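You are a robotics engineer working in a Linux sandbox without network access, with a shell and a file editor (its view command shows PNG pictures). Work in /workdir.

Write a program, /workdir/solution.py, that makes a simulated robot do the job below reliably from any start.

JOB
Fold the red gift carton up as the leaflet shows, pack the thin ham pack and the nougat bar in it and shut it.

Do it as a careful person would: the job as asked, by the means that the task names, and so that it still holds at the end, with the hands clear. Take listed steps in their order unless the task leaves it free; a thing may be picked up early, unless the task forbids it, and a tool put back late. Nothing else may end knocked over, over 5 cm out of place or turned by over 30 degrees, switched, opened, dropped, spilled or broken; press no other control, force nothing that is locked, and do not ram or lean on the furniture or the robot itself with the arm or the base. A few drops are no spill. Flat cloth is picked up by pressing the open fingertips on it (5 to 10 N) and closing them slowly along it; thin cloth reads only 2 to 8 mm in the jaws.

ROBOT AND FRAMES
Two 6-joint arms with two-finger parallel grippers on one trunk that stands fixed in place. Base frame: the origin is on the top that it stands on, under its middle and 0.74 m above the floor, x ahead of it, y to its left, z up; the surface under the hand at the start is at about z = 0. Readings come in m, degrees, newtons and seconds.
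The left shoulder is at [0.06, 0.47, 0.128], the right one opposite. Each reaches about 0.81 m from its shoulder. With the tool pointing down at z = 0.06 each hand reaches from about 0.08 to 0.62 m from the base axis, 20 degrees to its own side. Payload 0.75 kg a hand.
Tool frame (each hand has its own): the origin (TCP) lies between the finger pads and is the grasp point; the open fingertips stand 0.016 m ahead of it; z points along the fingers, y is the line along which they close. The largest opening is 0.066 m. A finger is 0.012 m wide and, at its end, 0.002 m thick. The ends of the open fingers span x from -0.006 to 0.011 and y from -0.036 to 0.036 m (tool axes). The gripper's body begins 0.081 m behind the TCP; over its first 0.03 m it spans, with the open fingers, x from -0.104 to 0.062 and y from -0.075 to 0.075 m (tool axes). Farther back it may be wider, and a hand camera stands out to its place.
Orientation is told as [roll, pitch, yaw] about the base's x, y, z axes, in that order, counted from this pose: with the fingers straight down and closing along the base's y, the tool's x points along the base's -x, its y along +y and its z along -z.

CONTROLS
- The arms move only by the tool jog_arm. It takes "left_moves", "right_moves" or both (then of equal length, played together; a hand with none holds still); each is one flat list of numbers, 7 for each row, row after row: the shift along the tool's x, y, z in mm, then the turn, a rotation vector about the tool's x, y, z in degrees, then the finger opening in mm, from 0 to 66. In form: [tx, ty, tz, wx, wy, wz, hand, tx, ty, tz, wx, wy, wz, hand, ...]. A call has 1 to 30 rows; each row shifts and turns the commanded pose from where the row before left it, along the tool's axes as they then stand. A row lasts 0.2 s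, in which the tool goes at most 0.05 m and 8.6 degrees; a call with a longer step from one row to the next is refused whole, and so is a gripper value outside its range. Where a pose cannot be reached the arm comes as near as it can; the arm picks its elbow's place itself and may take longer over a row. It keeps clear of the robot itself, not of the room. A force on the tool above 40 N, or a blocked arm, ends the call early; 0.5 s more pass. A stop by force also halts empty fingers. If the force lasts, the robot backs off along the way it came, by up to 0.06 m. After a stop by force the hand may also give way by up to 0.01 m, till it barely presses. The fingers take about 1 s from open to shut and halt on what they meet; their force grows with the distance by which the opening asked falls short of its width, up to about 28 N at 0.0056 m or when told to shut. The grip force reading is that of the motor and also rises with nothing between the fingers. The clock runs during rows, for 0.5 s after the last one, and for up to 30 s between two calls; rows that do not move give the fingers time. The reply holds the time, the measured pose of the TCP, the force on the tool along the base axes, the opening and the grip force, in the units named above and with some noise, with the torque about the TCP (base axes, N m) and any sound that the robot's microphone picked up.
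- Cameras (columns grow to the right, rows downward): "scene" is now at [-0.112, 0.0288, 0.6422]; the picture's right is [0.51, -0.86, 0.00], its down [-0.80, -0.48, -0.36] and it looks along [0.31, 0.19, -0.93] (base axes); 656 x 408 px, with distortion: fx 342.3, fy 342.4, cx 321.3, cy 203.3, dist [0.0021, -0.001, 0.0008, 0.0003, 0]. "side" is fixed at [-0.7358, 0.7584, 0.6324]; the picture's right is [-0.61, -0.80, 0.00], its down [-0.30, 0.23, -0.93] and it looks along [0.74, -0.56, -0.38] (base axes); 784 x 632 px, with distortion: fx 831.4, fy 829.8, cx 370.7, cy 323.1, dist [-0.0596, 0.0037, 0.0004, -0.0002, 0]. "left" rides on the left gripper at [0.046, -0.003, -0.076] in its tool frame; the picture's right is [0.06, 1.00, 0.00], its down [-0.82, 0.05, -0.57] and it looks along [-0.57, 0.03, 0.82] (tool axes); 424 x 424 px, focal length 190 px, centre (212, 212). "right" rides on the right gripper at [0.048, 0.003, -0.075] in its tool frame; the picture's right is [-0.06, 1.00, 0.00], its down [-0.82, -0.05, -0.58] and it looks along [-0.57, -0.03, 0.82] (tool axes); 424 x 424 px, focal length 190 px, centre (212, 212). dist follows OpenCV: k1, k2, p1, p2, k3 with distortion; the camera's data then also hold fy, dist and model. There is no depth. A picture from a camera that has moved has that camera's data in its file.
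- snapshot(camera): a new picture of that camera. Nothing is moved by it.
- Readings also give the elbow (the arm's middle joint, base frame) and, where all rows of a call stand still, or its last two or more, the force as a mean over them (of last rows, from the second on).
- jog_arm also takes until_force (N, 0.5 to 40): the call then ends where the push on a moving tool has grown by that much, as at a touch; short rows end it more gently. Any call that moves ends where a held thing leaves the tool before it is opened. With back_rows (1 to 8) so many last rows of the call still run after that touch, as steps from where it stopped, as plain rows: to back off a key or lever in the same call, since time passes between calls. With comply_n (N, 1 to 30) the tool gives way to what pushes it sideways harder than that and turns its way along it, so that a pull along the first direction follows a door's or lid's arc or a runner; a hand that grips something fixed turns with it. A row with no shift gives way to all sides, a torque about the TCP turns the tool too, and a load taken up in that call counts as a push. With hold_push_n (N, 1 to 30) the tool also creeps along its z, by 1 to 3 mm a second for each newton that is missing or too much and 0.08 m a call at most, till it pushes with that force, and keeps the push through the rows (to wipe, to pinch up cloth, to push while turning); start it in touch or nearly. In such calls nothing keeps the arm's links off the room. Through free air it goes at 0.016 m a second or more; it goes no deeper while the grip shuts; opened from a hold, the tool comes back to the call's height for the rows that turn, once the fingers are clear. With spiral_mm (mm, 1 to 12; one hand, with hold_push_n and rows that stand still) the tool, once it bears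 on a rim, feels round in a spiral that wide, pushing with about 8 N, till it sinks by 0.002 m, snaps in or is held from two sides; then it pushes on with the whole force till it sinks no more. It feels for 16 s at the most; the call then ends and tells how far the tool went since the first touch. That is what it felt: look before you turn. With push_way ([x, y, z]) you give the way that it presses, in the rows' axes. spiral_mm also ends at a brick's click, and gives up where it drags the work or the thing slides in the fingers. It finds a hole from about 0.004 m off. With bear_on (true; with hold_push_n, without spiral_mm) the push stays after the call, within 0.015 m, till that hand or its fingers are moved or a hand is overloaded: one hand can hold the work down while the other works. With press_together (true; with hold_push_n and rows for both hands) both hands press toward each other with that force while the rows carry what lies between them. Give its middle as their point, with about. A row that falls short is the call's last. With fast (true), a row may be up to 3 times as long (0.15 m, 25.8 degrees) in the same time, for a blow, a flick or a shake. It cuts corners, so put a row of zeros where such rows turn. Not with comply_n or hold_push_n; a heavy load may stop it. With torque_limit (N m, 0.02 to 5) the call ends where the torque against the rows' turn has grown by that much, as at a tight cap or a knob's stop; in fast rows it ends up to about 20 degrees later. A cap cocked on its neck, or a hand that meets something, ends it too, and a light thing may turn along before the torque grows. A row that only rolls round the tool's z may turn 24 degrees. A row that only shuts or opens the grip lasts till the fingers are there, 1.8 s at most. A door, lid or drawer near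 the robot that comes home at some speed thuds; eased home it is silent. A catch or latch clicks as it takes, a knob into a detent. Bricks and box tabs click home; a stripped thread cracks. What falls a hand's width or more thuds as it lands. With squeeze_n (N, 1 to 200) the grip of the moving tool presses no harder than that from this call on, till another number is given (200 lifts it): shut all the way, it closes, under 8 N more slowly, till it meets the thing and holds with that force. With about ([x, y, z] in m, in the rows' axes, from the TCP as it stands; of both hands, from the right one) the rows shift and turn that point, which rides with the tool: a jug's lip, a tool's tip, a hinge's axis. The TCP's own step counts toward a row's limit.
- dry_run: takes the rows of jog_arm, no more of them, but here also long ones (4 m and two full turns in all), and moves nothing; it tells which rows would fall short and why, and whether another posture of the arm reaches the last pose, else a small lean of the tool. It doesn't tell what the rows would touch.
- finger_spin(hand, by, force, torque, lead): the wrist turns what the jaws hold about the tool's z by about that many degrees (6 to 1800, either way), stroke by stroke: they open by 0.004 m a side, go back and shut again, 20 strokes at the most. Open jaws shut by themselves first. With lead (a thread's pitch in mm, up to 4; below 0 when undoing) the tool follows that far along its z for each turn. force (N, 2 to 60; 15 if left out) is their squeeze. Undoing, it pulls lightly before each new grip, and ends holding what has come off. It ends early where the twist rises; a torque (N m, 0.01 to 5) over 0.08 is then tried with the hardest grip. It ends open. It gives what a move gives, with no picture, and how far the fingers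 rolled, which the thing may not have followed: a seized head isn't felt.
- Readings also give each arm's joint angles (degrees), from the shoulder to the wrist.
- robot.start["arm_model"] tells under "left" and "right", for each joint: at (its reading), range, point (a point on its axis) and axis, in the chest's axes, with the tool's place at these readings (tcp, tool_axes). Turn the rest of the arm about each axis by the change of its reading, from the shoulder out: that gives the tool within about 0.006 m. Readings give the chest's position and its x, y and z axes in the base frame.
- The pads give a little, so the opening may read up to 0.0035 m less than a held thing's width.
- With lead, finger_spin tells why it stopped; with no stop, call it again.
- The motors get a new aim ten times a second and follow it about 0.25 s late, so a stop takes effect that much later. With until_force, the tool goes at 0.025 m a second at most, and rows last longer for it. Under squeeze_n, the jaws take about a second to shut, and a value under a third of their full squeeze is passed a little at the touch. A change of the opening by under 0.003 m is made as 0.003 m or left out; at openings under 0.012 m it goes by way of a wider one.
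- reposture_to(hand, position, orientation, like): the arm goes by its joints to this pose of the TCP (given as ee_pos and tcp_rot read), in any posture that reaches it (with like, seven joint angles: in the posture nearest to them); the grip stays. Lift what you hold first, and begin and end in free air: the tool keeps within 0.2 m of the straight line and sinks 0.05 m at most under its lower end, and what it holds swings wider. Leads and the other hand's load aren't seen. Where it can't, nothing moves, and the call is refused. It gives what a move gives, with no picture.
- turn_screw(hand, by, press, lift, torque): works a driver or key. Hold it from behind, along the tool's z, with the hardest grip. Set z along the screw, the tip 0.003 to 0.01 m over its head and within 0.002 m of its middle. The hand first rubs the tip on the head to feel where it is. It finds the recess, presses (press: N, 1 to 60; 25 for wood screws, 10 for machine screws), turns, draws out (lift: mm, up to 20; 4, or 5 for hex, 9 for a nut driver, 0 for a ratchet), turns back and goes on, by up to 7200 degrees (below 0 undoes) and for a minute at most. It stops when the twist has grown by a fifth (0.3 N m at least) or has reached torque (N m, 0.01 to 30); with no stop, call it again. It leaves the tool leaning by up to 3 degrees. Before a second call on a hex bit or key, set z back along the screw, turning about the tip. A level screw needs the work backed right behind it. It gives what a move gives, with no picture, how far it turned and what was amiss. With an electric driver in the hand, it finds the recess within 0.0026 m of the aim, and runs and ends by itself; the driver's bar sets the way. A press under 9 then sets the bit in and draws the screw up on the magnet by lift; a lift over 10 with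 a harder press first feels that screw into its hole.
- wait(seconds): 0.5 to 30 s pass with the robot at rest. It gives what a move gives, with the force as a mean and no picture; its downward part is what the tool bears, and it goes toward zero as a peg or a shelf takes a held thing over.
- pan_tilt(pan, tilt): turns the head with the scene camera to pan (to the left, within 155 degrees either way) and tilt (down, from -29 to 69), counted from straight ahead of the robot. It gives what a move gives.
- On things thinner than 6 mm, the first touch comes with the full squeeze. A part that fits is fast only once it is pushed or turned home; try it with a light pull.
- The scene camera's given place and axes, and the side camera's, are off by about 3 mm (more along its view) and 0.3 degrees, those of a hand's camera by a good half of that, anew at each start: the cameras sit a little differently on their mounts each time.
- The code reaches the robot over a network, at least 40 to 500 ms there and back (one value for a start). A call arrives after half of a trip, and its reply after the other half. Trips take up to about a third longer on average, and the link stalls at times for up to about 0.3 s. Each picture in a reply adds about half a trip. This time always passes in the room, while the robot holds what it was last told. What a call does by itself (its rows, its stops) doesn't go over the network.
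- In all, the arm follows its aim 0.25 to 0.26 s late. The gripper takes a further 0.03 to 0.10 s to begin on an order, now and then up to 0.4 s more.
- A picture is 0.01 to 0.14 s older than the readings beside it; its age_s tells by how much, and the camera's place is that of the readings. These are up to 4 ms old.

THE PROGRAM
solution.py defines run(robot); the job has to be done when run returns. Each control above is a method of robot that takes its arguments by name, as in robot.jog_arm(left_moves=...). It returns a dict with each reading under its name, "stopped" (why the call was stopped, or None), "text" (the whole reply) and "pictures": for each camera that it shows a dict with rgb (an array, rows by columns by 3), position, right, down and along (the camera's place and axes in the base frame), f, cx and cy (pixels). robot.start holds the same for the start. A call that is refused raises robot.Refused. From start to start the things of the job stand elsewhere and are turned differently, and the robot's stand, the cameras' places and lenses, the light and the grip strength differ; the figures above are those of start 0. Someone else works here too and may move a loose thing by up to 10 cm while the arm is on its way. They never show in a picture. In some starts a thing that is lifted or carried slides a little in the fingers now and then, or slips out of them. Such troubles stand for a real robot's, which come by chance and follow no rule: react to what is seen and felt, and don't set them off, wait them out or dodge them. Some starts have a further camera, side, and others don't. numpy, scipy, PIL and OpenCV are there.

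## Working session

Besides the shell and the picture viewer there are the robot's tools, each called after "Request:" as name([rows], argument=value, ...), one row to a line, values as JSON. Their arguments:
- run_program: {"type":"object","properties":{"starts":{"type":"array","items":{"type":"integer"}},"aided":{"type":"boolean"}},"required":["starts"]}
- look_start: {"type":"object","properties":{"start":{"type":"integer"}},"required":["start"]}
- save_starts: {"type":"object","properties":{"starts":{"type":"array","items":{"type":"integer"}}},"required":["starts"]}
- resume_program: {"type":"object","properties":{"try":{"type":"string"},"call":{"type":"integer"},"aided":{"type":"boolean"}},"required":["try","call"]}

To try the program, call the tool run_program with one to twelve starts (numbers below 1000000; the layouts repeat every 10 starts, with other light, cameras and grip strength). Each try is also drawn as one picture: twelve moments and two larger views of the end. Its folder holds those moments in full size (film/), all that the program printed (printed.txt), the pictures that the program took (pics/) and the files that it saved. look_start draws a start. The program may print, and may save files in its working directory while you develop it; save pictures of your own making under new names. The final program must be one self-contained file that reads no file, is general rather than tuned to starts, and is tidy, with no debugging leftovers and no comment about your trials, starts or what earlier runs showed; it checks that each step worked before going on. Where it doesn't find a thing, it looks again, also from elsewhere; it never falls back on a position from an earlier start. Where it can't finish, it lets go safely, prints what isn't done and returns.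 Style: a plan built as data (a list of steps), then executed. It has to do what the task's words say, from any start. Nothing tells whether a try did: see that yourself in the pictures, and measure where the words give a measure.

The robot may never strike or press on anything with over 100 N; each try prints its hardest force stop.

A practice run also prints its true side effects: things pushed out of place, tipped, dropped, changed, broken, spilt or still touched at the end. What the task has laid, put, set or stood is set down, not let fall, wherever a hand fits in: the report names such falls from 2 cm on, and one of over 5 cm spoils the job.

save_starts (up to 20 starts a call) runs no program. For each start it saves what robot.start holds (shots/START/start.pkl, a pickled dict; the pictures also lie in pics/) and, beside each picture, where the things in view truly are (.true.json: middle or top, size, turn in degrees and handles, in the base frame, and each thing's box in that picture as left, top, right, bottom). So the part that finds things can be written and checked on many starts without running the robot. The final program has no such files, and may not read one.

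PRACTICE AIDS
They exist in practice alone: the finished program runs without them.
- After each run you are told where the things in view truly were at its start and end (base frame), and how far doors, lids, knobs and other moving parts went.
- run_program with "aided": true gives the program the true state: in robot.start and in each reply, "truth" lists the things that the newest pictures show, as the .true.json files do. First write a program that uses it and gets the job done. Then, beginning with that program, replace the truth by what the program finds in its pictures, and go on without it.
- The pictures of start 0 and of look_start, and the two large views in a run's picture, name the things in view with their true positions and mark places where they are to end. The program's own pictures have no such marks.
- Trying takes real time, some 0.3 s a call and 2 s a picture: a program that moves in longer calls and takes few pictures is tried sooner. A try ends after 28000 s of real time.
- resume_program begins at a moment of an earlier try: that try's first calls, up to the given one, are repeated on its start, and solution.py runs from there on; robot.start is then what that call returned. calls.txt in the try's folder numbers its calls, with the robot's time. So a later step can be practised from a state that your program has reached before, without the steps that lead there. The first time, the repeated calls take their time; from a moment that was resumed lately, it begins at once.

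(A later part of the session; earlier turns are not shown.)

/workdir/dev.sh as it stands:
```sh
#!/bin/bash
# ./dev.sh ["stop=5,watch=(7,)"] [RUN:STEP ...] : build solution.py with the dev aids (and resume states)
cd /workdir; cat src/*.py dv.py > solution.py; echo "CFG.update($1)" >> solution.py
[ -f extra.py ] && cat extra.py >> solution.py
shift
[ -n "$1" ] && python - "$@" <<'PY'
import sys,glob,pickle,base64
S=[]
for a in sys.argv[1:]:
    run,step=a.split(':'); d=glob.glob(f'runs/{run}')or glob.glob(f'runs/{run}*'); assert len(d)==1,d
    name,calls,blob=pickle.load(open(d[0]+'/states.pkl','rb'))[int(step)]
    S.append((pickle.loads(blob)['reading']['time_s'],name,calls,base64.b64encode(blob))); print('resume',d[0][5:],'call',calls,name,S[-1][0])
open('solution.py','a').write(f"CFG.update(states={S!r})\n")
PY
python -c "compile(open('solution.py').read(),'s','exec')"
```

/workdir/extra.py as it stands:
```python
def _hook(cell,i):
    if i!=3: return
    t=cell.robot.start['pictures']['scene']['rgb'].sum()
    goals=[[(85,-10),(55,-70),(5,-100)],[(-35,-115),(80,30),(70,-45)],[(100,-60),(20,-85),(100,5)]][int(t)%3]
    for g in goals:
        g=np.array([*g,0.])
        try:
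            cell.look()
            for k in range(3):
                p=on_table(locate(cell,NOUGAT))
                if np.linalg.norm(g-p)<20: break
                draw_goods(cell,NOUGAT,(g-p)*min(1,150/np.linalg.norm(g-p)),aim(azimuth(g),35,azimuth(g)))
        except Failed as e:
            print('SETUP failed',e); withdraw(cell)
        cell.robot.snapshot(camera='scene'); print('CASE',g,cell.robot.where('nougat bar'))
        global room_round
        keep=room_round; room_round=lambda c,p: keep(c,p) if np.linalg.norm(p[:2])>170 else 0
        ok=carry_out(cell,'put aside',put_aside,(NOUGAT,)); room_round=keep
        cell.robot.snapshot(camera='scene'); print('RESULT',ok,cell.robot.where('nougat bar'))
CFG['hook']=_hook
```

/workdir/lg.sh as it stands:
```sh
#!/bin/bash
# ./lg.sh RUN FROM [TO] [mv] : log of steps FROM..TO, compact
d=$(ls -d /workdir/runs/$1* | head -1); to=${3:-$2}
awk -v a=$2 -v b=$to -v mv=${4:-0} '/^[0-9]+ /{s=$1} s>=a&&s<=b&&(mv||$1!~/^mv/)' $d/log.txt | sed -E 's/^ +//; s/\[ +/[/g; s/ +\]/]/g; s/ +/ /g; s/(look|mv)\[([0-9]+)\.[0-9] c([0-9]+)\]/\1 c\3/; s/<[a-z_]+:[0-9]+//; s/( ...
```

```bash
cd /workdir && for s in 140 150 143 142 130 120; do echo "== $s"; grep -v "park\|back_off\|withdraw" runs/086_start$s/log.txt | sed -n '/^2 /,$p' | grep "CASE\|RESULT\|SETUP\|Attempt\|!!\|dry\|touch_down\|CRASH\|locate" | sed 's/^ *//; s/find\[c[0-9]*\] locate:[0-9]* //; s/r520//; s/mv\[[^]]*\] //; s/ F\[.*//' | cut -c1-140 | awk '/CASE/{c=1} /RESULT/{print; c=0; next} c||/Attempt|SETUP/'; done
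```

```text
== 140
CASE [ -35. -115.    0.] [ -26. -114.   89.]
nougat bar  0.93 at[ -28. -116.   90.] err[-2.  2.  1.]
nougat bar  0.91 at[  88. -256.  -90.] err[-0.9 -4.   1. ]
RESULT True [  92. -257.  -91.]
CASE [80. 30.  0.] [ 83.  24. -90.]
nougat bar  0.94 at[ 80.  24. -90.] err[-0. -3.  0.]
dry left hand would fall short: row 1 (row 1: the arm would meet the robot's body; short by 0.06 m and 0.0 degrees; no clear posture reaches
dry left hand would fall short: row 1 (row 1: the arm would meet the robot's body; short by 0.066 m and 13.0 degrees; no clear posture reach
dry left hand would fall short: row 1 (row 1: the arm would meet the robot's body; short by 0.066 m and 15.0 degrees; no clear posture reach
dry left hand would fall short: row 1 (row 1: the arm would meet the robot's body; short by 0.069 m and 21.0 degrees; no clear posture reach
dry left hand would fall short: row 1 (row 1: the arm would meet the robot's body; short by 0.075 m and 23.0 degrees; no clear posture reach
dry left hand would fall short: row 1 (row 1: the arm would meet the robot's body; short by 0.071 m and 27.0 degrees; another posture of the
dry left hand would fall short: row 1 (row 1: the arm would meet the robot's body; short by 0.082 m and 31.0 degrees; no clear posture reach
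Attempt 1 to put aside failed: the left hand has no room at [81. 22.].
nougat bar  0.94 at[ 80.  24. -90.] err[-0. -3.  0.]
touch_down:903<draw_goods:995 l to[80. 24. 17.] e[-0.4  0.3  3.4]
nougat bar  0.93 at[108. 128. -90.] err[-2. -3.  0.]
nougat bar  0.91 at[ 88. 256. -90.] err[-1. -6.  0.]
RESULT True [ 94. 255. -90.]
CASE [ 70. -45.   0.] [ 72. -34. -92.]
nougat bar  0.88 at[ 72. -32. -90.] err[-2.  -0.1  2. ]
dry right hand would fall short: row 1 (row 1: the arm would meet the robot's body; short by 0.056 m and 0.0 degrees; no clear posture reach
dry right hand would fall short: row 1 (row 1: the arm would meet the robot's body; short by 0.067 m and 14.0 degrees; no clear posture reac
dry right hand would fall short: row 1 (row 1: the arm would meet the robot's body; short by 0.068 m and 16.0 degrees; no clear posture reac
dry right hand would fall short: row 1 (row 1: the arm would meet the robot's body; short by 0.078 m and 26.0 degrees; no clear posture reac
dry right hand would fall short: row 1 (row 1: the arm would meet the robot's body; short by 0.064 m and 21.0 degrees; no clear posture reac
dry right hand would fall short: row 1 (row 1: the arm would meet the robot's body; short by 0.086 m and 34.0 degrees; no clear posture reac
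dry right hand would fall short: row 1 (row 1: the arm would meet the robot's body; short by 0.063 m and 25.0 degrees; no clear posture reac
Attempt 1 to put aside failed: the right hand has no room at [ 70. -34.].
nougat bar  0.88 at[ 72. -32. -90.] err[-2.  -0.1  2. ]
touch_down:903<draw_goods:995 r to[ 72. -32.  17.] e[-1.7  0.1  1.6]
nougat bar  0.91 at[ 104. -136.  -90.] err[-1.9 -4.1  2. ]
nougat bar  0.92 at[  88. -256.  -90.] err[-0. -3.  0.]
RESULT True [  91. -256.  -90.]
== 150
CASE [100. -60.   0.] [101. -63.  90.]
nougat bar  0.84 at[100. -64.  90.] err[-1.  1.  0.]
nougat bar  0.90 at[  88. -252.   90.] err[2. 3. 0.]
RESULT True [  91. -254.   90.]
CASE [ 20. -85.   0.] [ 26. -85.  89.]
nougat bar  0.76 at[ 24. -84.  90.] err[1. 2. 1.]
nougat bar  0.88 at[  88. -260.  -90.] err[ 1.1 -3.   1. ]
RESULT True [  91. -259.  -91.]
CASE [100.   5.   0.] [104.   2. -90.]
nougat bar  0.87 at[100.   4. -90.] err[-2. -4.  0.]
dry left hand would fall short: row 1 (row 1: the arm would meet the robot's body; short by 0.021 m and 0.0 degrees; no clear posture reache
dry left hand would fall short: row 1 (row 1: the arm would meet the robot's body; short by 0.023 m and 4.0 degrees; no clear posture reache
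dry left hand would fall short: row 1 (row 1: the arm would meet the robot's body; short by 0.012 m and 3.0 degrees; no clear posture reache
nougat bar  0.88 at[ 92. 280. -90.] err[-1. -5.  0.]
RESULT True [ 97. 279. -90.]
== 143
SETUP failed a move ended early (out of reach)
CASE [100. -60.   0.] [ 126. -300.   89.]
nougat bar  0.90 at[ 120. -300.   90.] err[-0.1  6.   1. ]
RESULT True [ 126. -300.   89.]
SETUP failed a move ended early (out of reach)
CASE [ 20. -85.   0.] [ 126. -300.   89.]
nougat bar  0.91 at[ 120. -300.   90.] err[-0.1  6.   1. ]
RESULT True [ 126. -300.   89.]
CASE [100.   5.   0.] [109.  -1.  89.]
nougat bar  0.90 at[104.   0.  90.] err[0.9 5.  1. ]
nougat bar  0.93 at[  88. -252.   90.] err[ 0.1  7.  -1. ]
RESULT True [  95. -252.   91.]
== 142
CASE [ -35. -115.    0.] [ -38. -120.  -90.]
nougat bar  0.91 at[ -36. -116.  -90.] err[-4.  2.  0.]
nougat bar  0.92 at[  92. -256.   90.] err[ 5. -3.  0.]
RESULT True [  89. -261.   90.]
CASE [80. 30.  0.] [77. 19. 90.]
nougat bar  0.89 at[80. 24. 90.] err[ 5. -3.  0.]
dry left hand would fall short: row 1 (row 1: the arm would meet the robot's body; short by 0.046 m and 0.0 degrees; no clear posture reache
dry left hand would fall short: row 1 (row 1: the arm would meet the robot's body; short by 0.051 m and 10.0 degrees; no clear posture reach
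dry left hand would fall short: row 1 (row 1: the arm would meet the robot's body; short by 0.048 m and 11.0 degrees; no clear posture reach
dry left hand would fall short: row 1 (row 1: the arm would meet the robot's body; short by 0.044 m and 14.0 degrees; no clear posture reach
dry left hand would fall short: row 1 (row 1: the arm would meet the robot's body; short by 0.06 m and 19.0 degrees; no clear posture reache
dry left hand would fall short: row 1 (row 1: the arm would meet the robot's body; short by 0.044 m and 17.0 degrees; another posture of the
dry left hand would fall short: row 1 (row 1: the arm would meet the robot's body; short by 0.067 m and 26.0 degrees; no clear posture reach
Attempt 1 to put aside failed: the left hand has no room at [83. 19.].
nougat bar  0.89 at[80. 24. 90.] err[ 5. -3.  0.]
touch_down:903<draw_goods:995 l to[80. 24. 17.] e[-1.3 -0.6  2.4]
nougat bar  0.81 at[102.5 123.4 100. ] err[0.5 1.5 8. ]
nougat bar  0.87 at[ 332.  564. -180.] err[-5. -4.  0.]
RESULT True [327. 560. 180.]
SETUP failed the nougat bar isn't seen
CASE [ 70. -45.   0.] [276. 433. 152.]
nougat bar  0.88 at[279.4 437.5 150. ] err[-0.9 -5.6 -2. ]
nougat bar  0.85 at[ 332.  564. -180.] err[-5. -6.  0.]
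RESULT True [ 327.  558. -180.]
== 130
CASE [100. -60.   0.] [102. -64.  90.]
nougat bar  0.91 at[100. -64.  90.] err[-0.  2.  0.]
nougat bar  0.91 at[  88. -252.   90.] err[1. 3. 0.]
RESULT True [  91. -253.   90.]
CASE [ 20. -85.   0.] [ 22. -86.  90.]
nougat bar  0.77 at[ 20. -88.  90.] err[-2.  2.  0.]
nougat bar  0.92 at[  88. -256.  -90.] err[-2. -2.  1.]
RESULT True [  90. -258.  -91.]
CASE [100.   5.   0.] [105.  -2. -91.]
nougat bar  0.91 at[100.   0. -90.] err[-1.9 -5.   1. ]
dry left hand would fall short: row 1 (row 1: the arm would meet the robot's body; short by 0.014 m and 0.0 degrees; no clear posture reache
dry left hand would fall short: row 1 (row 1: the arm would meet the robot's body; short by 0.015 m and 3.0 degrees; no clear posture reache
nougat bar  0.91 at[ 92. 276. -90.] err[-2. -4.  0.]
RESULT True [ 96. 274. -90.]
== 120
CASE [ -35. -115.    0.] [ -31. -113.   88.]
nougat bar  0.89 at[ -36. -112.   90.] err[0.8 5.  2. ]
nougat bar  0.88 at[  88. -260.  -90.] err[ 1.1 -3.   1. ]
RESULT True [  91. -259.  -91.]
CASE [80. 30.  0.] [ 96.  -1. -92.]
nougat bar  0.90 at[ 92.   0. -90.] err[-0.9 -4.   2. ]
dry left hand would fall short: row 1 (row 1: the arm would meet the robot's body; short by 0.032 m and 0.0 degrees; no clear posture reache
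dry left hand would fall short: row 1 (row 1: the arm would meet the robot's body; short by 0.035 m and 6.0 degrees; no clear posture reache
dry left hand would fall short: row 1 (row 1: the arm would meet the robot's body; short by 0.031 m and 7.0 degrees; no clear posture reache
dry left hand would fall short: row 1 (row 1: the arm would meet the robot's body; short by 0.035 m and 10.0 degrees; no clear posture reach
Attempt 1 to put aside failed: the left hand has no room at [95. -2.].
nougat bar  0.90 at[ 92.   0. -90.] err[-0.9 -4.   2. ]
touch_down:903<draw_goods:995 l to[92.  0. 17.] e[-2.  -0.1  3.9]
nougat bar  0.88 at[112. 108. -90.] err[-1.9 -2.1  2. ]
nougat bar  0.91 at[ 88. 256. -90.] err[-1. -6.  0.]
RESULT True [ 94. 255. -90.]
CASE [ 70. -45.   0.] [ 72. -43. -90.]
nougat bar  0.86 at[ 72. -44. -90.] err[ 1. -0.  0.]
dry right hand would fall short: row 1 (row 1: the arm would meet the robot's body; short by 0.056 m and 0.0 degrees; no clear posture reach
dry right hand would fall short: row 1 (row 1: the arm would meet the robot's body; short by 0.064 m and 13.0 degrees; no clear posture reac
dry right hand would fall short: row 1 (row 1: the arm would meet the robot's body; short by 0.074 m and 18.0 degrees; no clear posture reac
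dry right hand would fall short: row 1 (row 1: the arm would meet the robot's body; short by 0.081 m and 26.0 degrees; no clear posture reac
dry right hand would fall short: row 1 (row 1: the arm would meet the robot's body; short by 0.069 m and 22.0 degrees; no clear posture reac
dry right hand would fall short: row 1 (row 1: the arm would meet the robot's body; short by 0.087 m and 34.0 degrees; no clear posture reac
dry right hand would fall short: row 1 (row 1: the arm would meet the robot's body; short by 0.07 m and 27.0 degrees; no clear posture reach
Attempt 1 to put aside failed: the right hand has no room at [ 71. -43.].
nougat bar  0.86 at[ 72. -44. -90.] err[ 1. -0.  0.]
touch_down:903<draw_goods:995 r to[ 72. -44.  17.] e[-0.4 -1.3  1.7]
nougat bar  0.92 at[ 104. -144.  -90.] err[-1. -2.  0.]
nougat bar  0.90 at[  92. -252.  -90.] err[-2. -0.  0.]
RESULT True [  92. -254.  -90.]
```

```bash
cd /workdir && W=170 ./lg.sh 086_start140 2 2 1 | grep -v "park\|back_off" | head -24 | cut -c1-150; grep -l "out of reach" runs/07[0-9]_start*9/log.txt | tail -3; f=$(grep -l "out of reach" runs/079_start*9/log.txt | tail -1); grep -B12 -A3 "slide the blank between the arms failed" $f | cut -c1-330
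```

```text
2 put the nougat bar aside [103.2 c41 cpu4]
look c42 put_aside:1067 err[-2.1 -2 0.6] n290/0.99 
find[c43] locate:950 nougat bar r520 0.91 at[100.8 -55.5 70] err[-1.7 2.7 3]
c46 pick:1010 r to[101 -55 100] e[1 1.5 -0.6] F[-0 -4 0] w66.0 
find[c47] look_down_at:983 nougat bar r60 0.89 at[100.8 -55.5 70] err[-1.7 2.7 3]
find[c47] look_down_at:984 nougat bar r8 0.92 at[102.2 -54.9 68] err[-0.6 1.7 1]
c48 grasp_for:972 r to[102 -55 100] e[0.9 1.5 -0.7] F[-1 -2 -0] w66.0 
c50 pick:1013 r to[102 -55 28] e[1.8 -0.5 -0.7] F[0 1 2] w66.0 
find[c51] look_down_at:983 nougat bar r60 0.85 at[102.2 -54.9 70] err[-0.6 1.7 3]
find[c51] look_down_at:984 nougat bar r8 0.89 at[102.2 -54.9 68] err[-0.6 1.7 1]
c52 pick:1018 r to[102 -55 8] e[2 -0.1 -0.7] F[1 1 1] w66.0 
c53 pick:1019 r to[102 -55 8] e[2 -1.2 -2.3] F[-0 -1 3] w33.0 
c54 pick:1021 r to[102 -55 40] e[2.5 -0.6 -0.8] F[0 -1 -3] w33.0 
c55 set_down:1057 r to[90 -255 40] e[0.3 0.7 -1.7] F[-1 3 -1] w33.0 
c56 set_down:1058 r to[90 -255 7] e[1 -1.7 -1.1] F[-2 0 4] w33.0 
c57 let_go_of:1032 r to[90 -255 7] e[0.9 -2.2 -1.1] F[-0 0 0] w38.0 
c58 set_down:1061 r to[90 -255 30] e[1.7 0 -1.6] F[1 -1 -2] w38.0 
find[c61] locate:950 nougat bar r520 0.92 at[88 -256 90] err[1 3 0]
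runs/075_start109/log.txt
runs/075_start119/log.txt
runs/079_start129/log.txt
      mv[185.7 c71] touch_down:1048<turn_blank:1096 l to[315. 183.   1.] e[0.4 0.5 0.4] F[ 0.  2. 10.] w0.0 
      mv[190.0 c72] turn_blank:1098<slide_blank:1114 l to[188. 130.   1.] e[-4.4 -0.1 -1.5] F[-0.  3.  0.] w0.0  moved[-2.4 46.6 26. ]
      mv[191.3 c73] lift_off:1061<turn_blank:1100 l to[184. 130.  30.] e[ 0.  -0.1 -0.2] F[ 0.  1. -2.] w0.0 
      mv[197.8 c74] park:790<lift_off:1062 l to[340.  10. 190.] e[-0.2 -0.6 -0.1] F[-1.  1.  0.] w0.0 
   look[198.7 c76] slide_blank:1107 err[-5.1  0.3 -0.4] n295/0.98 
      mv[208.3 c78] touch_down:1048<turn_blank:1096 r to[ 397. -153.    1.] e[ 0.3 -0.3  0.3] F[ 2.  0. 10.] w0.0 
      mv[212.6 c79] turn_blank:1098<slide_blank:1114 r to[456. -36.   1.] e[-1.   5.1  6.4] F[3. 4. 0.] w0.0  moved[ 18.2 -25.1  19. ]
      mv[214.2 c80] lift_off:1061<turn_blank:1100 r to[455. -31.  38.] e[ 0.6 -0.4  1.1] F[-1. -1. -2.] w0.0 
      mv[226.2 c82] park:790<lift_off:1062 r to[340.  10. 190.] e[-0.4 -0.4 -0.4] F[-1.  3.  2.] w0.0 
   look[227.1 c84] slide_blank:1107 err[-4.5  1.9 -0.5] n300/0.99 
      mv[239.6 c86] touch_down:1048<turn_blank:1096 r to[163. 125.   1.] e[-2.3 -0.   0.7] F[ 1. -2. 10.] w0.0 
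      !! 242.9 jog_arm turn_blank:1098<slide_blank:1114 right hand out of reach, approached as far as the arm can: row 13 (row 13: the arm would meet the robot's body; short by 0.004 m and 0.0 degrees) 
Attempt 1 to slide the blank between the arms failed: a move ended early (out of reach).
      mv[246.3 c90] withdraw:1587 l to[296. 341. 189.] e[-0.  -0.   0.1] F[ 1. -1. -0.] w0.0  moved[ 3.4 33.4 18. ]
      mv[247.4 c91] park:790<withdraw:1590 l to[340.  10. 190.] e[ 0.4 -0.2 -0.4] F[ 1. -2. -2.] w0.0 
      mv[249.9 c93] withdraw:1587 r to[176.  41.   2.] e[0.  0.7 0.2] F[-0.  2. -1.] w0.0 
```

```bash
cd /workdir && rm -f extra.py && ./dev.sh "hands=0"
```

```text
(no output)
```

Request:
run_program(starts=[152,153,154,155,156,157,158,159,160,161,162,163], aided=true)

```text
start 152: the program ran to its end; ended at 1193 s after 476 calls; force stops 0; side effects: none; picture: runs/087_start152/film.png
truly, at the start (base frame, m): red gift carton middle [0.17, 0.224, 0.002], turned -43.0 degrees; thin ham pack middle [0.202, 0.451, 0.009], turned 166.0 degrees; red gift carton inside top [0.173, 0.227, 0.003], turned -43.0 degrees; nougat bar middle [0.043, -0.119, 0.008], turned -24.0 degrees; red gift carton right inner wall middle [0.295, 0.106, 0.002], turned to -0.0 degrees (shut 90.0, open 0.0); red gift carton right wall top middle [0.274, 0.126, 0.002], turned to -0.0 degrees (shut 90.0, open 0.0); red gift carton right front ear middle [0.197, 0.105, 0.002], turned to -0.0 degrees (shut 90.0, open 0.0); red gift carton right outer wall middle [0.252, 0.147, 0.002], turned to -0.0 degrees (shut 90.0, open 0.0); red gift carton tuck flap middle [0.309, 0.372, 0.002], turned to -0.0 degrees (shut 90.0, open 0.0); red gift carton right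 back ear middle [0.29, 0.204, 0.002], turned to 0.0 degrees (shut 90.0, open 0.0); red gift carton left lid wing middle [0.197, 0.388, 0.002], turned to 0.0 degrees (shut 90.0, open 0.0); red gift carton front wall middle [0.122, 0.173, 0.002], turned to 0.0 degrees (shut 90.0, open 0.0); red gift carton lid middle [0.265, 0.325, 0.002], turned to -0.0 degrees (shut 90.0, open 0.0); red gift carton right lid wing middle [0.333, 0.26, 0.002], turned to 0.0 degrees (shut 90.0, open 0.0); red gift carton back wall middle [0.218, 0.275, 0.002], turned to -0.0 degrees (shut 90.0, open 0.0); red gift carton left back ear middle [0.144, 0.343, 0.002], turned to 0.0 degrees (shut 90.0, open 0.0)
truly, at the end (base frame, m): red gift carton middle [0.311, -0.011, 0.002], turned -87.0 degrees; thin ham pack middle [0.314, -0.015, 0.012], turned 92.0 degrees; red gift carton inside top [0.315, -0.011, 0.003], turned -87.0 degrees; nougat bar middle [0.315, -0.012, 0.028], turned -88.0 degrees; barrel lid middle [0.31, -0.405, 0.014], turned -90.0 degrees; round nozzle middle [0.215, -0.438, 0.029], turned -90.0 degrees; sealing ring middle [0.31, -0.49, 0.005], turned -90.0 degrees; star nozzle middle [0.215, -0.503, 0.029], turned -90.0 degrees; nozzle block middle [0.215, -0.533, 0.027], turned -90.0 degrees; red gift carton right wall top middle [0.316, -0.094, 0.054], turned to 93.8 degrees (shut 90.0, open 0.0); nozzle holder middle [0.312, -0.572, 0.016], turned -80.0 degrees; flat nozzle middle [0.215, -0.568, 0.029], turned -90.0 degrees; red gift carton right outer wall middle [0.316, -0.097, 0.028], turned to 89.5 degrees (shut 90.0, open 0.0); red gift carton right front ear middle [0.291, -0.095, 0.027], turned to 89.3 degrees (shut 90.0, open 0.0); red gift carton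 right inner wall middle [0.316, -0.09, 0.028], turned to 85.4 degrees (shut 90.0, open 0.0); red gift carton right back ear middle [0.34, -0.092, 0.026], turned to 89.3 degrees (shut 90.0, open 0.0)
truly, parts that move: red gift carton right inner wall turns from 90 (shut) to 0 (open) degrees: -0 at the start, -1.5 to 109.1 on the way, 85.4 at the end; red gift carton right wall top turns from 90 (shut) to 0 (open) degrees: -0 at the start, -0.1 to 95.3 on the way, 93.8 at the end; red gift carton right front ear turns from 90 (shut) to 0 (open) degrees: -0 at the start, -21.4 to 157.5 on the way, 89.3 at the end; red gift carton right outer wall turns from 90 (shut) to 0 (open) degrees: -0 at the start, -0 to 90.8 on the way, 89.5 at the end; red gift carton tuck flap turns from 90 (shut) to 0 (open) degrees: -0 at the start, -5.3 to 116.3 on the way, 88 at the end; red gift carton right back ear turns from 90 (shut) to 0 (open) degrees: 0 at the start, -1.1 to 158.4 on the way, 89.3 at the end; red gift carton left lid wing turns from 90 (shut) to 0 (open) degrees: 0 at the start, -0.1 to 158.9 on the way, 91.9 at the end; red gift carton front wall turns from 90 (shut) to 0 (open) degrees: 0 at the start, 0 to 143.8 on the way, 89 at the end

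start 153: the program ran to its end; ended at 1171 s after 505 calls; force stops 0; side effects: none; picture: runs/087_start153/film.png
truly, at the start (base frame, m): red gift carton middle [0.29, 0.275, 0.002], turned -149.0 degrees; thin ham pack middle [0.204, 0.503, 0.009], turned -162.0 degrees; red gift carton inside top [0.292, 0.271, 0.003], turned -149.0 degrees; nougat bar middle [0.098, -0.103, 0.008], turned 176.0 degrees; barrel lid middle [0.31, -0.405, 0.014], turned -90.0 degrees; sealing ring middle [0.31, -0.49, 0.005], turned -90.0 degrees; nozzle holder middle [0.312, -0.572, 0.016], turned -80.0 degrees; round nozzle middle [0.215, -0.437, 0.029], turned -90.0 degrees; star nozzle middle [0.215, -0.502, 0.029], turned -90.0 degrees; red gift carton left front ear middle [0.34, 0.386, 0.002], turned to -0.0 degrees (shut 90.0, open 0.0); nozzle block middle [0.215, -0.532, 0.027], turned -90.0 degrees; flat nozzle middle [0.215, -0.567, 0.029], turned -90.0 degrees; red gift carton front wall middle [0.253, 0.334, 0.002], turned to 0.0 degrees (shut 90.0, open 0.0); red gift carton left wall top middle [0.411, 0.349, 0.002], turned to -0.0 degrees (shut 90.0, open 0.0); red gift carton left outer wall middle [0.386, 0.333, 0.002], turned to -0.0 degrees (shut 90.0, open 0.0); red gift carton left inner wall middle [0.436, 0.364, 0.002], turned to -0.0 degrees (shut 90.0, open 0.0)
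truly, at the end (base frame, m): red gift carton middle [0.307, -0.016, 0.002], turned -88.0 degrees; thin ham pack middle [0.31, -0.018, 0.012], turned 91.0 degrees; red gift carton inside top [0.311, -0.016, 0.003], turned -88.0 degrees; nougat bar middle [0.311, -0.014, 0.028], turned 92.0 degrees; barrel lid middle [0.31, -0.405, 0.014], turned -90.0 degrees; round nozzle middle [0.215, -0.437, 0.029], turned -90.0 degrees; sealing ring middle [0.31, -0.49, 0.005], turned -90.0 degrees; star nozzle middle [0.215, -0.502, 0.029], turned -90.0 degrees; red gift carton right wall top middle [0.309, -0.099, 0.054], turned to 94.2 degrees (shut 90.0, open 0.0); nozzle block middle [0.215, -0.532, 0.027], turned -90.0 degrees; nozzle holder middle [0.312, -0.572, 0.016], turned -80.0 degrees; red gift carton right outer wall middle [0.31, -0.102, 0.028], turned to 89.5 degrees (shut 90.0, open 0.0); red gift carton right back ear middle [0.334, -0.098, 0.026], turned to 89.3 degrees (shut 90.0, open 0.0); flat nozzle middle [0.215, -0.567, 0.029], turned -90.0 degrees; red gift carton right inner wall middle [0.309, -0.095, 0.028], turned to 85.0 degrees (shut 90.0, open 0.0); red gift carton right lid wing middle [0.311, -0.09, 0.034], turned to 90.2 degrees (shut 90.0, open 0.0)
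truly, parts that move: red gift carton left front ear turns from 90 (shut) to 0 (open) degrees: -0 at the start, -22.6 to 156.2 on the way, 89.3 at the end; red gift carton front wall turns from 90 (shut) to 0 (open) degrees: 0 at the start, 0 to 144.3 on the way, 89 at the end; red gift carton left wall top turns from 90 (shut) to 0 (open) degrees: -0 at the start, -0.1 to 99.3 on the way, 93.1 at the end; red gift carton left outer wall turns from 90 (shut) to 0 (open) degrees: -0 at the start, -0.2 to 90.5 on the way, 89.5 at the end; red gift carton left inner wall turns from 90 (shut) to 0 (open) degrees: -0 at the start, -0 to 109.9 on the way, 86.1 at the end; red gift carton back wall turns from 90 (shut) to 0 (open) degrees: -0 at the start, -0 to 91.5 on the way, 91.4 at the end; red gift carton left back ear turns from 90 (shut) to 0 (open) degrees: 0 at the start, -4.6 to 157.9 on the way, 89.3 at the end; red gift carton right front ear turns from 90 (shut) to 0 (open) degrees: -0 at the start, -22.6 to 155.9 on the way, 89.3 at the end

start 154: the program ran to its end; ended at 1312 s after 508 calls; force stops 0; side effects: none; picture: runs/087_start154/film.png
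truly, at the start (base frame, m): red gift carton middle [0.231, 0.181, 0.002], turned 82.0 degrees; thin ham pack middle [0.265, 0.525, 0.009], turned -87.0 degrees; red gift carton inside top [0.227, 0.181, 0.003], turned 82.0 degrees; nougat bar middle [0.285, -0.136, 0.008], turned -24.0 degrees; sealing ring middle [0.31, -0.49, 0.005], turned -90.0 degrees; barrel lid middle [0.31, -0.405, 0.014], turned -90.0 degrees; nozzle holder middle [0.312, -0.572, 0.016], turned -80.0 degrees; red gift carton right inner wall middle [0.254, 0.351, 0.002], turned to -0.0 degrees (shut 90.0, open 0.0); round nozzle middle [0.215, -0.437, 0.029], turned -90.0 degrees; red gift carton right wall top middle [0.25, 0.322, 0.002], turned to -0.0 degrees (shut 90.0, open 0.0); nozzle block middle [0.215, -0.532, 0.027], turned -90.0 degrees; red gift carton right front ear middle [0.312, 0.272, 0.002], turned to -0.0 degrees (shut 90.0, open 0.0); red gift carton right outer wall middle [0.246, 0.292, 0.002], turned to -0.0 degrees (shut 90.0, open 0.0); red gift carton right back ear middle [0.177, 0.29, 0.002], turned to 0.0 degrees (shut 90.0, open 0.0); gift box leaflet middle [0.593, 0.275, 0.133], turned -73.0 degrees; red gift carton front wall middle [0.3, 0.171, 0.002], turned to 0.0 degrees (shut 90.0, open 0.0)
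truly, at the end (base frame, m): red gift carton middle [0.31, -0.014, 0.002], turned -87.0 degrees; thin ham pack middle [0.312, -0.019, 0.012], turned 92.0 degrees; red gift carton inside top [0.314, -0.014, 0.003], turned -87.0 degrees; nougat bar middle [0.314, -0.013, 0.028], turned 93.0 degrees; barrel lid middle [0.31, -0.405, 0.014], turned -90.0 degrees; round nozzle middle [0.215, -0.437, 0.029], turned -90.0 degrees; sealing ring middle [0.31, -0.49, 0.005], turned -90.0 degrees; star nozzle middle [0.215, -0.502, 0.029], turned -90.0 degrees; nozzle block middle [0.215, -0.532, 0.027], turned -90.0 degrees; red gift carton right wall top middle [0.315, -0.097, 0.054], turned to 93.5 degrees (shut 90.0, open 0.0); nozzle holder middle [0.312, -0.572, 0.016], turned -80.0 degrees; flat nozzle middle [0.215, -0.567, 0.029], turned -90.0 degrees; red gift carton right outer wall middle [0.315, -0.1, 0.028], turned to 89.5 degrees (shut 90.0, open 0.0); red gift carton right front ear middle [0.289, -0.098, 0.027], turned to 89.3 degrees (shut 90.0, open 0.0); red gift carton right inner wall middle [0.314, -0.093, 0.028], turned to 85.7 degrees (shut 90.0, open 0.0); red gift carton right back ear middle [0.339, -0.095, 0.026], turned to 89.3 degrees (shut 90.0, open 0.0)
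truly, parts that move: red gift carton right inner wall turns from 90 (shut) to 0 (open) degrees: -0 at the start, -0 to 109.6 on the way, 85.7 at the end; red gift carton right wall top turns from 90 (shut) to 0 (open) degrees: -0 at the start, -0.1 to 94.8 on the way, 93.5 at the end; red gift carton right front ear turns from 90 (shut) to 0 (open) degrees: -0 at the start, -20.1 to 160.7 on the way, 89.3 at the end; red gift carton right outer wall turns from 90 (shut) to 0 (open) degrees: -0 at the start, -0 to 90.5 on the way, 89.5 at the end; red gift carton right back ear turns from 90 (shut) to 0 (open) degrees: 0 at the start, -1.1 to 156.4 on the way, 89.3 at the end; red gift carton front wall turns from 90 (shut) to 0 (open) degrees: 0 at the start, 0 to 143.4 on the way, 89 at the end; red gift carton right lid wing turns from 90 (shut) to 0 (open) degrees: 0 at the start, -0.1 to 159.2 on the way, 92.9 at the end; red gift carton back wall turns from 90 (shut) to 0 (open) degrees: -0 at the start, -0.1 to 91.5 on the way, 91.4 at the end

start 155: the program ran to its end; ended at 1107 s after 467 calls; force stops 0; side effects: none; picture: runs/087_start155/film.png
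truly, at the start (base frame, m): red gift carton middle [0.352, 0.146, 0.002], turned -37.0 degrees; thin ham pack middle [0.128, 0.218, 0.009], turned 68.0 degrees; red gift carton inside top [0.355, 0.149, 0.003], turned -37.0 degrees; nougat bar middle [0.291, -0.198, 0.008], turned 113.0 degrees; red gift carton right front ear middle [0.391, 0.03, 0.002], turned to -0.0 degrees (shut 90.0, open 0.0); red gift carton front wall middle [0.31, 0.09, 0.002], turned to 0.0 degrees (shut 90.0, open 0.0); red gift carton right outer wall middle [0.442, 0.077, 0.002], turned to -0.0 degrees (shut 90.0, open 0.0); red gift carton right wall top middle [0.465, 0.059, 0.002], turned to -0.0 degrees (shut 90.0, open 0.0); red gift carton right inner wall middle [0.488, 0.041, 0.002], turned to -0.0 degrees (shut 90.0, open 0.0); red gift carton right back ear middle [0.474, 0.138, 0.002], turned to 0.0 degrees (shut 90.0, open 0.0); red gift carton left outer wall middle [0.263, 0.214, 0.002], turned to -0.0 degrees (shut 90.0, open 0.0); red gift carton left front ear middle [0.231, 0.153, 0.002], turned to -0.0 degrees (shut 90.0, open 0.0); red gift carton left wall top middle [0.24, 0.232, 0.002], turned to -0.0 degrees (shut 90.0, open 0.0); red gift carton left inner wall middle [0.216, 0.25, 0.002], turned to -0.0 degrees (shut 90.0, open 0.0); red gift carton left back ear middle [0.314, 0.261, 0.002], turned to 0.0 degrees (shut 90.0, open 0.0); red gift carton back wall middle [0.395, 0.201, 0.002], turned to -0.0 degrees (shut 90.0, open 0.0)
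truly, at the end (base frame, m): red gift carton middle [0.314, -0.005, 0.002], turned -83.0 degrees; thin ham pack middle [0.317, -0.01, 0.012], turned 97.0 degrees; red gift carton inside top [0.318, -0.004, 0.003], turned -83.0 degrees; nougat bar middle [0.318, -0.001, 0.028], turned 97.0 degrees; barrel lid middle [0.31, -0.505, 0.014], turned -90.0 degrees; round nozzle middle [0.215, -0.538, 0.029], turned -90.0 degrees; red gift carton right wall top middle [0.324, -0.087, 0.054], turned to 93.4 degrees (shut 90.0, open 0.0); red gift carton right outer wall middle [0.324, -0.09, 0.028], turned to 89.5 degrees (shut 90.0, open 0.0); red gift carton right front ear middle [0.299, -0.09, 0.027], turned to 89.3 degrees (shut 90.0, open 0.0); red gift carton left wall top middle [0.304, 0.077, 0.054], turned to 94.2 degrees (shut 90.0, open 0.0); red gift carton right inner wall middle [0.323, -0.083, 0.028], turned to 85.8 degrees (shut 90.0, open 0.0); red gift carton right lid wing middle [0.324, -0.078, 0.034], turned to 92.0 degrees (shut 90.0, open 0.0); red gift carton right back ear middle [0.348, -0.084, 0.026], turned to 89.3 degrees (shut 90.0, open 0.0); red gift carton left outer wall middle [0.303, 0.08, 0.028], turned to 89.5 degrees (shut 90.0, open 0.0); red gift carton left back ear middle [0.328, 0.08, 0.026], turned to 89.3 degrees (shut 90.0, open 0.0); red gift carton left inner wall middle [0.304, 0.073, 0.028], turned to 85.0 degrees (shut 90.0, open 0.0)
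truly, parts that move: red gift carton right front ear turns from 90 (shut) to 0 (open) degrees: -0 at the start, -25 to 157.9 on the way, 89.3 at the end; red gift carton front wall turns from 90 (shut) to 0 (open) degrees: 0 at the start, 0 to 145.2 on the way, 89 at the end; red gift carton right outer wall turns from 90 (shut) to 0 (open) degrees: -0 at the start, -0 to 90.5 on the way, 89.5 at the end; red gift carton right wall top turns from 90 (shut) to 0 (open) degrees: -0 at the start, -0.1 to 94.7 on the way, 93.4 at the end; red gift carton right inner wall turns from 90 (shut) to 0 (open) degrees: -0 at the start, -0.2 to 109.8 on the way, 85.8 at the end; red gift carton right back ear turns from 90 (shut) to 0 (open) degrees: 0 at the start, -1.2 to 156.4 on the way, 89.3 at the end; red gift carton left outer wall turns from 90 (shut) to 0 (open) degrees: -0 at the start, -0.2 to 90.5 on the way, 89.5 at the end; red gift carton left front ear turns from 90 (shut) to 0 (open) degrees: -0 at the start, -25 to 158.1 on the way, 89.3 at the end

start 156: the program ran to its end; ended at 1150 s after 496 calls; force stops 0; side effects: none; picture: runs/087_start156/film.png
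truly, at the start (base frame, m): red gift carton middle [0.283, 0.251, 0.002], turned -109.0 degrees; thin ham pack middle [0.203, 0.546, 0.009], turned -33.0 degrees; red gift carton inside top [0.287, 0.249, 0.003], turned -109.0 degrees; nougat bar middle [0.314, -0.084, 0.008], turned -78.0 degrees; nozzle holder middle [0.312, -0.522, 0.016], turned -80.0 degrees; sealing ring middle [0.31, -0.44, 0.005], turned -90.0 degrees; barrel lid middle [0.31, -0.355, 0.014], turned -90.0 degrees; star nozzle middle [0.215, -0.452, 0.029], turned -90.0 degrees; flat nozzle middle [0.215, -0.517, 0.029], turned -90.0 degrees; nozzle block middle [0.215, -0.482, 0.027], turned -90.0 degrees; round nozzle middle [0.215, -0.387, 0.029], turned -90.0 degrees; red gift carton left outer wall middle [0.319, 0.357, 0.002], turned to -0.0 degrees (shut 90.0, open 0.0); red gift carton left front ear middle [0.251, 0.368, 0.002], turned to -0.0 degrees (shut 90.0, open 0.0); red gift carton front wall middle [0.217, 0.273, 0.002], turned to 0.0 degrees (shut 90.0, open 0.0); red gift carton left wall top middle [0.329, 0.385, 0.002], turned to -0.0 degrees (shut 90.0, open 0.0); red gift carton left back ear middle [0.38, 0.324, 0.002], turned to 0.0 degrees (shut 90.0, open 0.0)
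truly, at the end (base frame, m): red gift carton middle [0.3, -0.009, 0.002], turned -86.0 degrees; thin ham pack middle [0.304, -0.005, 0.012], turned -87.0 degrees; red gift carton inside top [0.304, -0.009, 0.003], turned -86.0 degrees; nougat bar middle [0.305, -0.01, 0.028], turned -87.0 degrees; barrel lid middle [0.31, -0.355, 0.014], turned -90.0 degrees; round nozzle middle [0.215, -0.387, 0.029], turned -90.0 degrees; sealing ring middle [0.31, -0.44, 0.005], turned -90.0 degrees; star nozzle middle [0.215, -0.452, 0.029], turned -90.0 degrees; nozzle block middle [0.215, -0.482, 0.027], turned -90.0 degrees; nozzle holder middle [0.312, -0.522, 0.016], turned -80.0 degrees; flat nozzle middle [0.215, -0.517, 0.029], turned -90.0 degrees; red gift carton right wall top middle [0.306, -0.092, 0.054], turned to 94.2 degrees (shut 90.0, open 0.0); red gift carton right outer wall middle [0.306, -0.095, 0.028], turned to 89.5 degrees (shut 90.0, open 0.0); red gift carton left wall top middle [0.294, 0.073, 0.054], turned to 93.2 degrees (shut 90.0, open 0.0); red gift carton right front ear middle [0.28, -0.093, 0.027], turned to 89.3 degrees (shut 90.0, open 0.0); red gift carton right back ear middle [0.33, -0.09, 0.026], turned to 89.3 degrees (shut 90.0, open 0.0)
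truly, parts that move: red gift carton left outer wall turns from 90 (shut) to 0 (open) degrees: -0 at the start, -0.2 to 90.6 on the way, 89.5 at the end; red gift carton left front ear turns from 90 (shut) to 0 (open) degrees: -0 at the start, -23.8 to 155.1 on the way, 89.3 at the end; red gift carton front wall turns from 90 (shut) to 0 (open) degrees: 0 at the start, 0 to 144.7 on the way, 89 at the end; red gift carton left wall top turns from 90 (shut) to 0 (open) degrees: -0 at the start, -0 to 99.3 on the way, 93.2 at the end; red gift carton left back ear turns from 90 (shut) to 0 (open) degrees: 0 at the start, -4.1 to 156.2 on the way, 89.3 at the end; red gift carton left inner wall turns from 90 (shut) to 0 (open) degrees: -0 at the start, -0 to 108.9 on the way, 86 at the end; red gift carton back wall turns from 90 (shut) to 0 (open) degrees: -0 at the start, -0 to 91.5 on the way, 91.4 at the end; red gift carton left lid wing turns from 90 (shut) to 0 (open) degrees: 0 at the start, -0.1 to 162.5 on the way, 91.8 at the end

start 157: the program ran to its end; ended at 1279 s after 469 calls; force stops 0; side effects: none; picture: runs/087_start157/film.png
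truly, at the start (base frame, m): red gift carton middle [0.333, 0.192, 0.002], turned -67.0 degrees; thin ham pack middle [0.123, 0.2, 0.009], turned -159.0 degrees; red gift carton inside top [0.336, 0.194, 0.003], turned -67.0 degrees; nougat bar middle [0.215, -0.08, 0.008], turned 19.0 degrees; red gift carton right front ear middle [0.31, 0.072, 0.002], turned to -0.0 degrees (shut 90.0, open 0.0); red gift carton right wall top middle [0.389, 0.061, 0.002], turned to -0.0 degrees (shut 90.0, open 0.0); red gift carton right inner wall middle [0.4, 0.035, 0.002], turned to -0.0 degrees (shut 90.0, open 0.0); red gift carton right outer wall middle [0.377, 0.089, 0.002], turned to -0.0 degrees (shut 90.0, open 0.0); red gift carton front wall middle [0.269, 0.165, 0.002], turned to 0.0 degrees (shut 90.0, open 0.0); red gift carton right back ear middle [0.435, 0.126, 0.002], turned to 0.0 degrees (shut 90.0, open 0.0); red gift carton back wall middle [0.397, 0.22, 0.002], turned to -0.0 degrees (shut 90.0, open 0.0); red gift carton left back ear middle [0.355, 0.312, 0.002], turned to 0.0 degrees (shut 90.0, open 0.0); red gift carton left front ear middle [0.23, 0.258, 0.002], turned to -0.0 degrees (shut 90.0, open 0.0); red gift carton right lid wing middle [0.496, 0.161, 0.002], turned to 0.0 degrees (shut 90.0, open 0.0); red gift carton left wall top middle [0.276, 0.323, 0.002], turned to -0.0 degrees (shut 90.0, open 0.0); red gift carton left outer wall middle [0.288, 0.295, 0.002], turned to -0.0 degrees (shut 90.0, open 0.0)
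truly, at the end (base frame, m): red gift carton middle [0.302, -0.009, 0.002], turned -88.0 degrees; thin ham pack middle [0.304, -0.002, 0.012], turned -88.0 degrees; red gift carton inside top [0.306, -0.009, 0.003], turned -88.0 degrees; nougat bar middle [0.306, -0.011, 0.028], turned 92.0 degrees; barrel lid middle [0.31, -0.405, 0.014], turned -90.0 degrees; round nozzle middle [0.215, -0.437, 0.029], turned -90.0 degrees; sealing ring middle [0.31, -0.49, 0.005], turned -90.0 degrees; star nozzle middle [0.215, -0.502, 0.029], turned -90.0 degrees; red gift carton right wall top middle [0.305, -0.092, 0.054], turned to 93.7 degrees (shut 90.0, open 0.0); nozzle block middle [0.215, -0.532, 0.027], turned -90.0 degrees; red gift carton right outer wall middle [0.305, -0.095, 0.028], turned to 89.5 degrees (shut 90.0, open 0.0); nozzle holder middle [0.312, -0.572, 0.016], turned -80.0 degrees; red gift carton right back ear middle [0.33, -0.091, 0.026], turned to 89.3 degrees (shut 90.0, open 0.0); flat nozzle middle [0.215, -0.567, 0.029], turned -90.0 degrees; red gift carton right front ear middle [0.28, -0.092, 0.027], turned to 89.3 degrees (shut 90.0, open 0.0); red gift carton right inner wall middle [0.305, -0.088, 0.028], turned to 85.5 degrees (shut 90.0, open 0.0)
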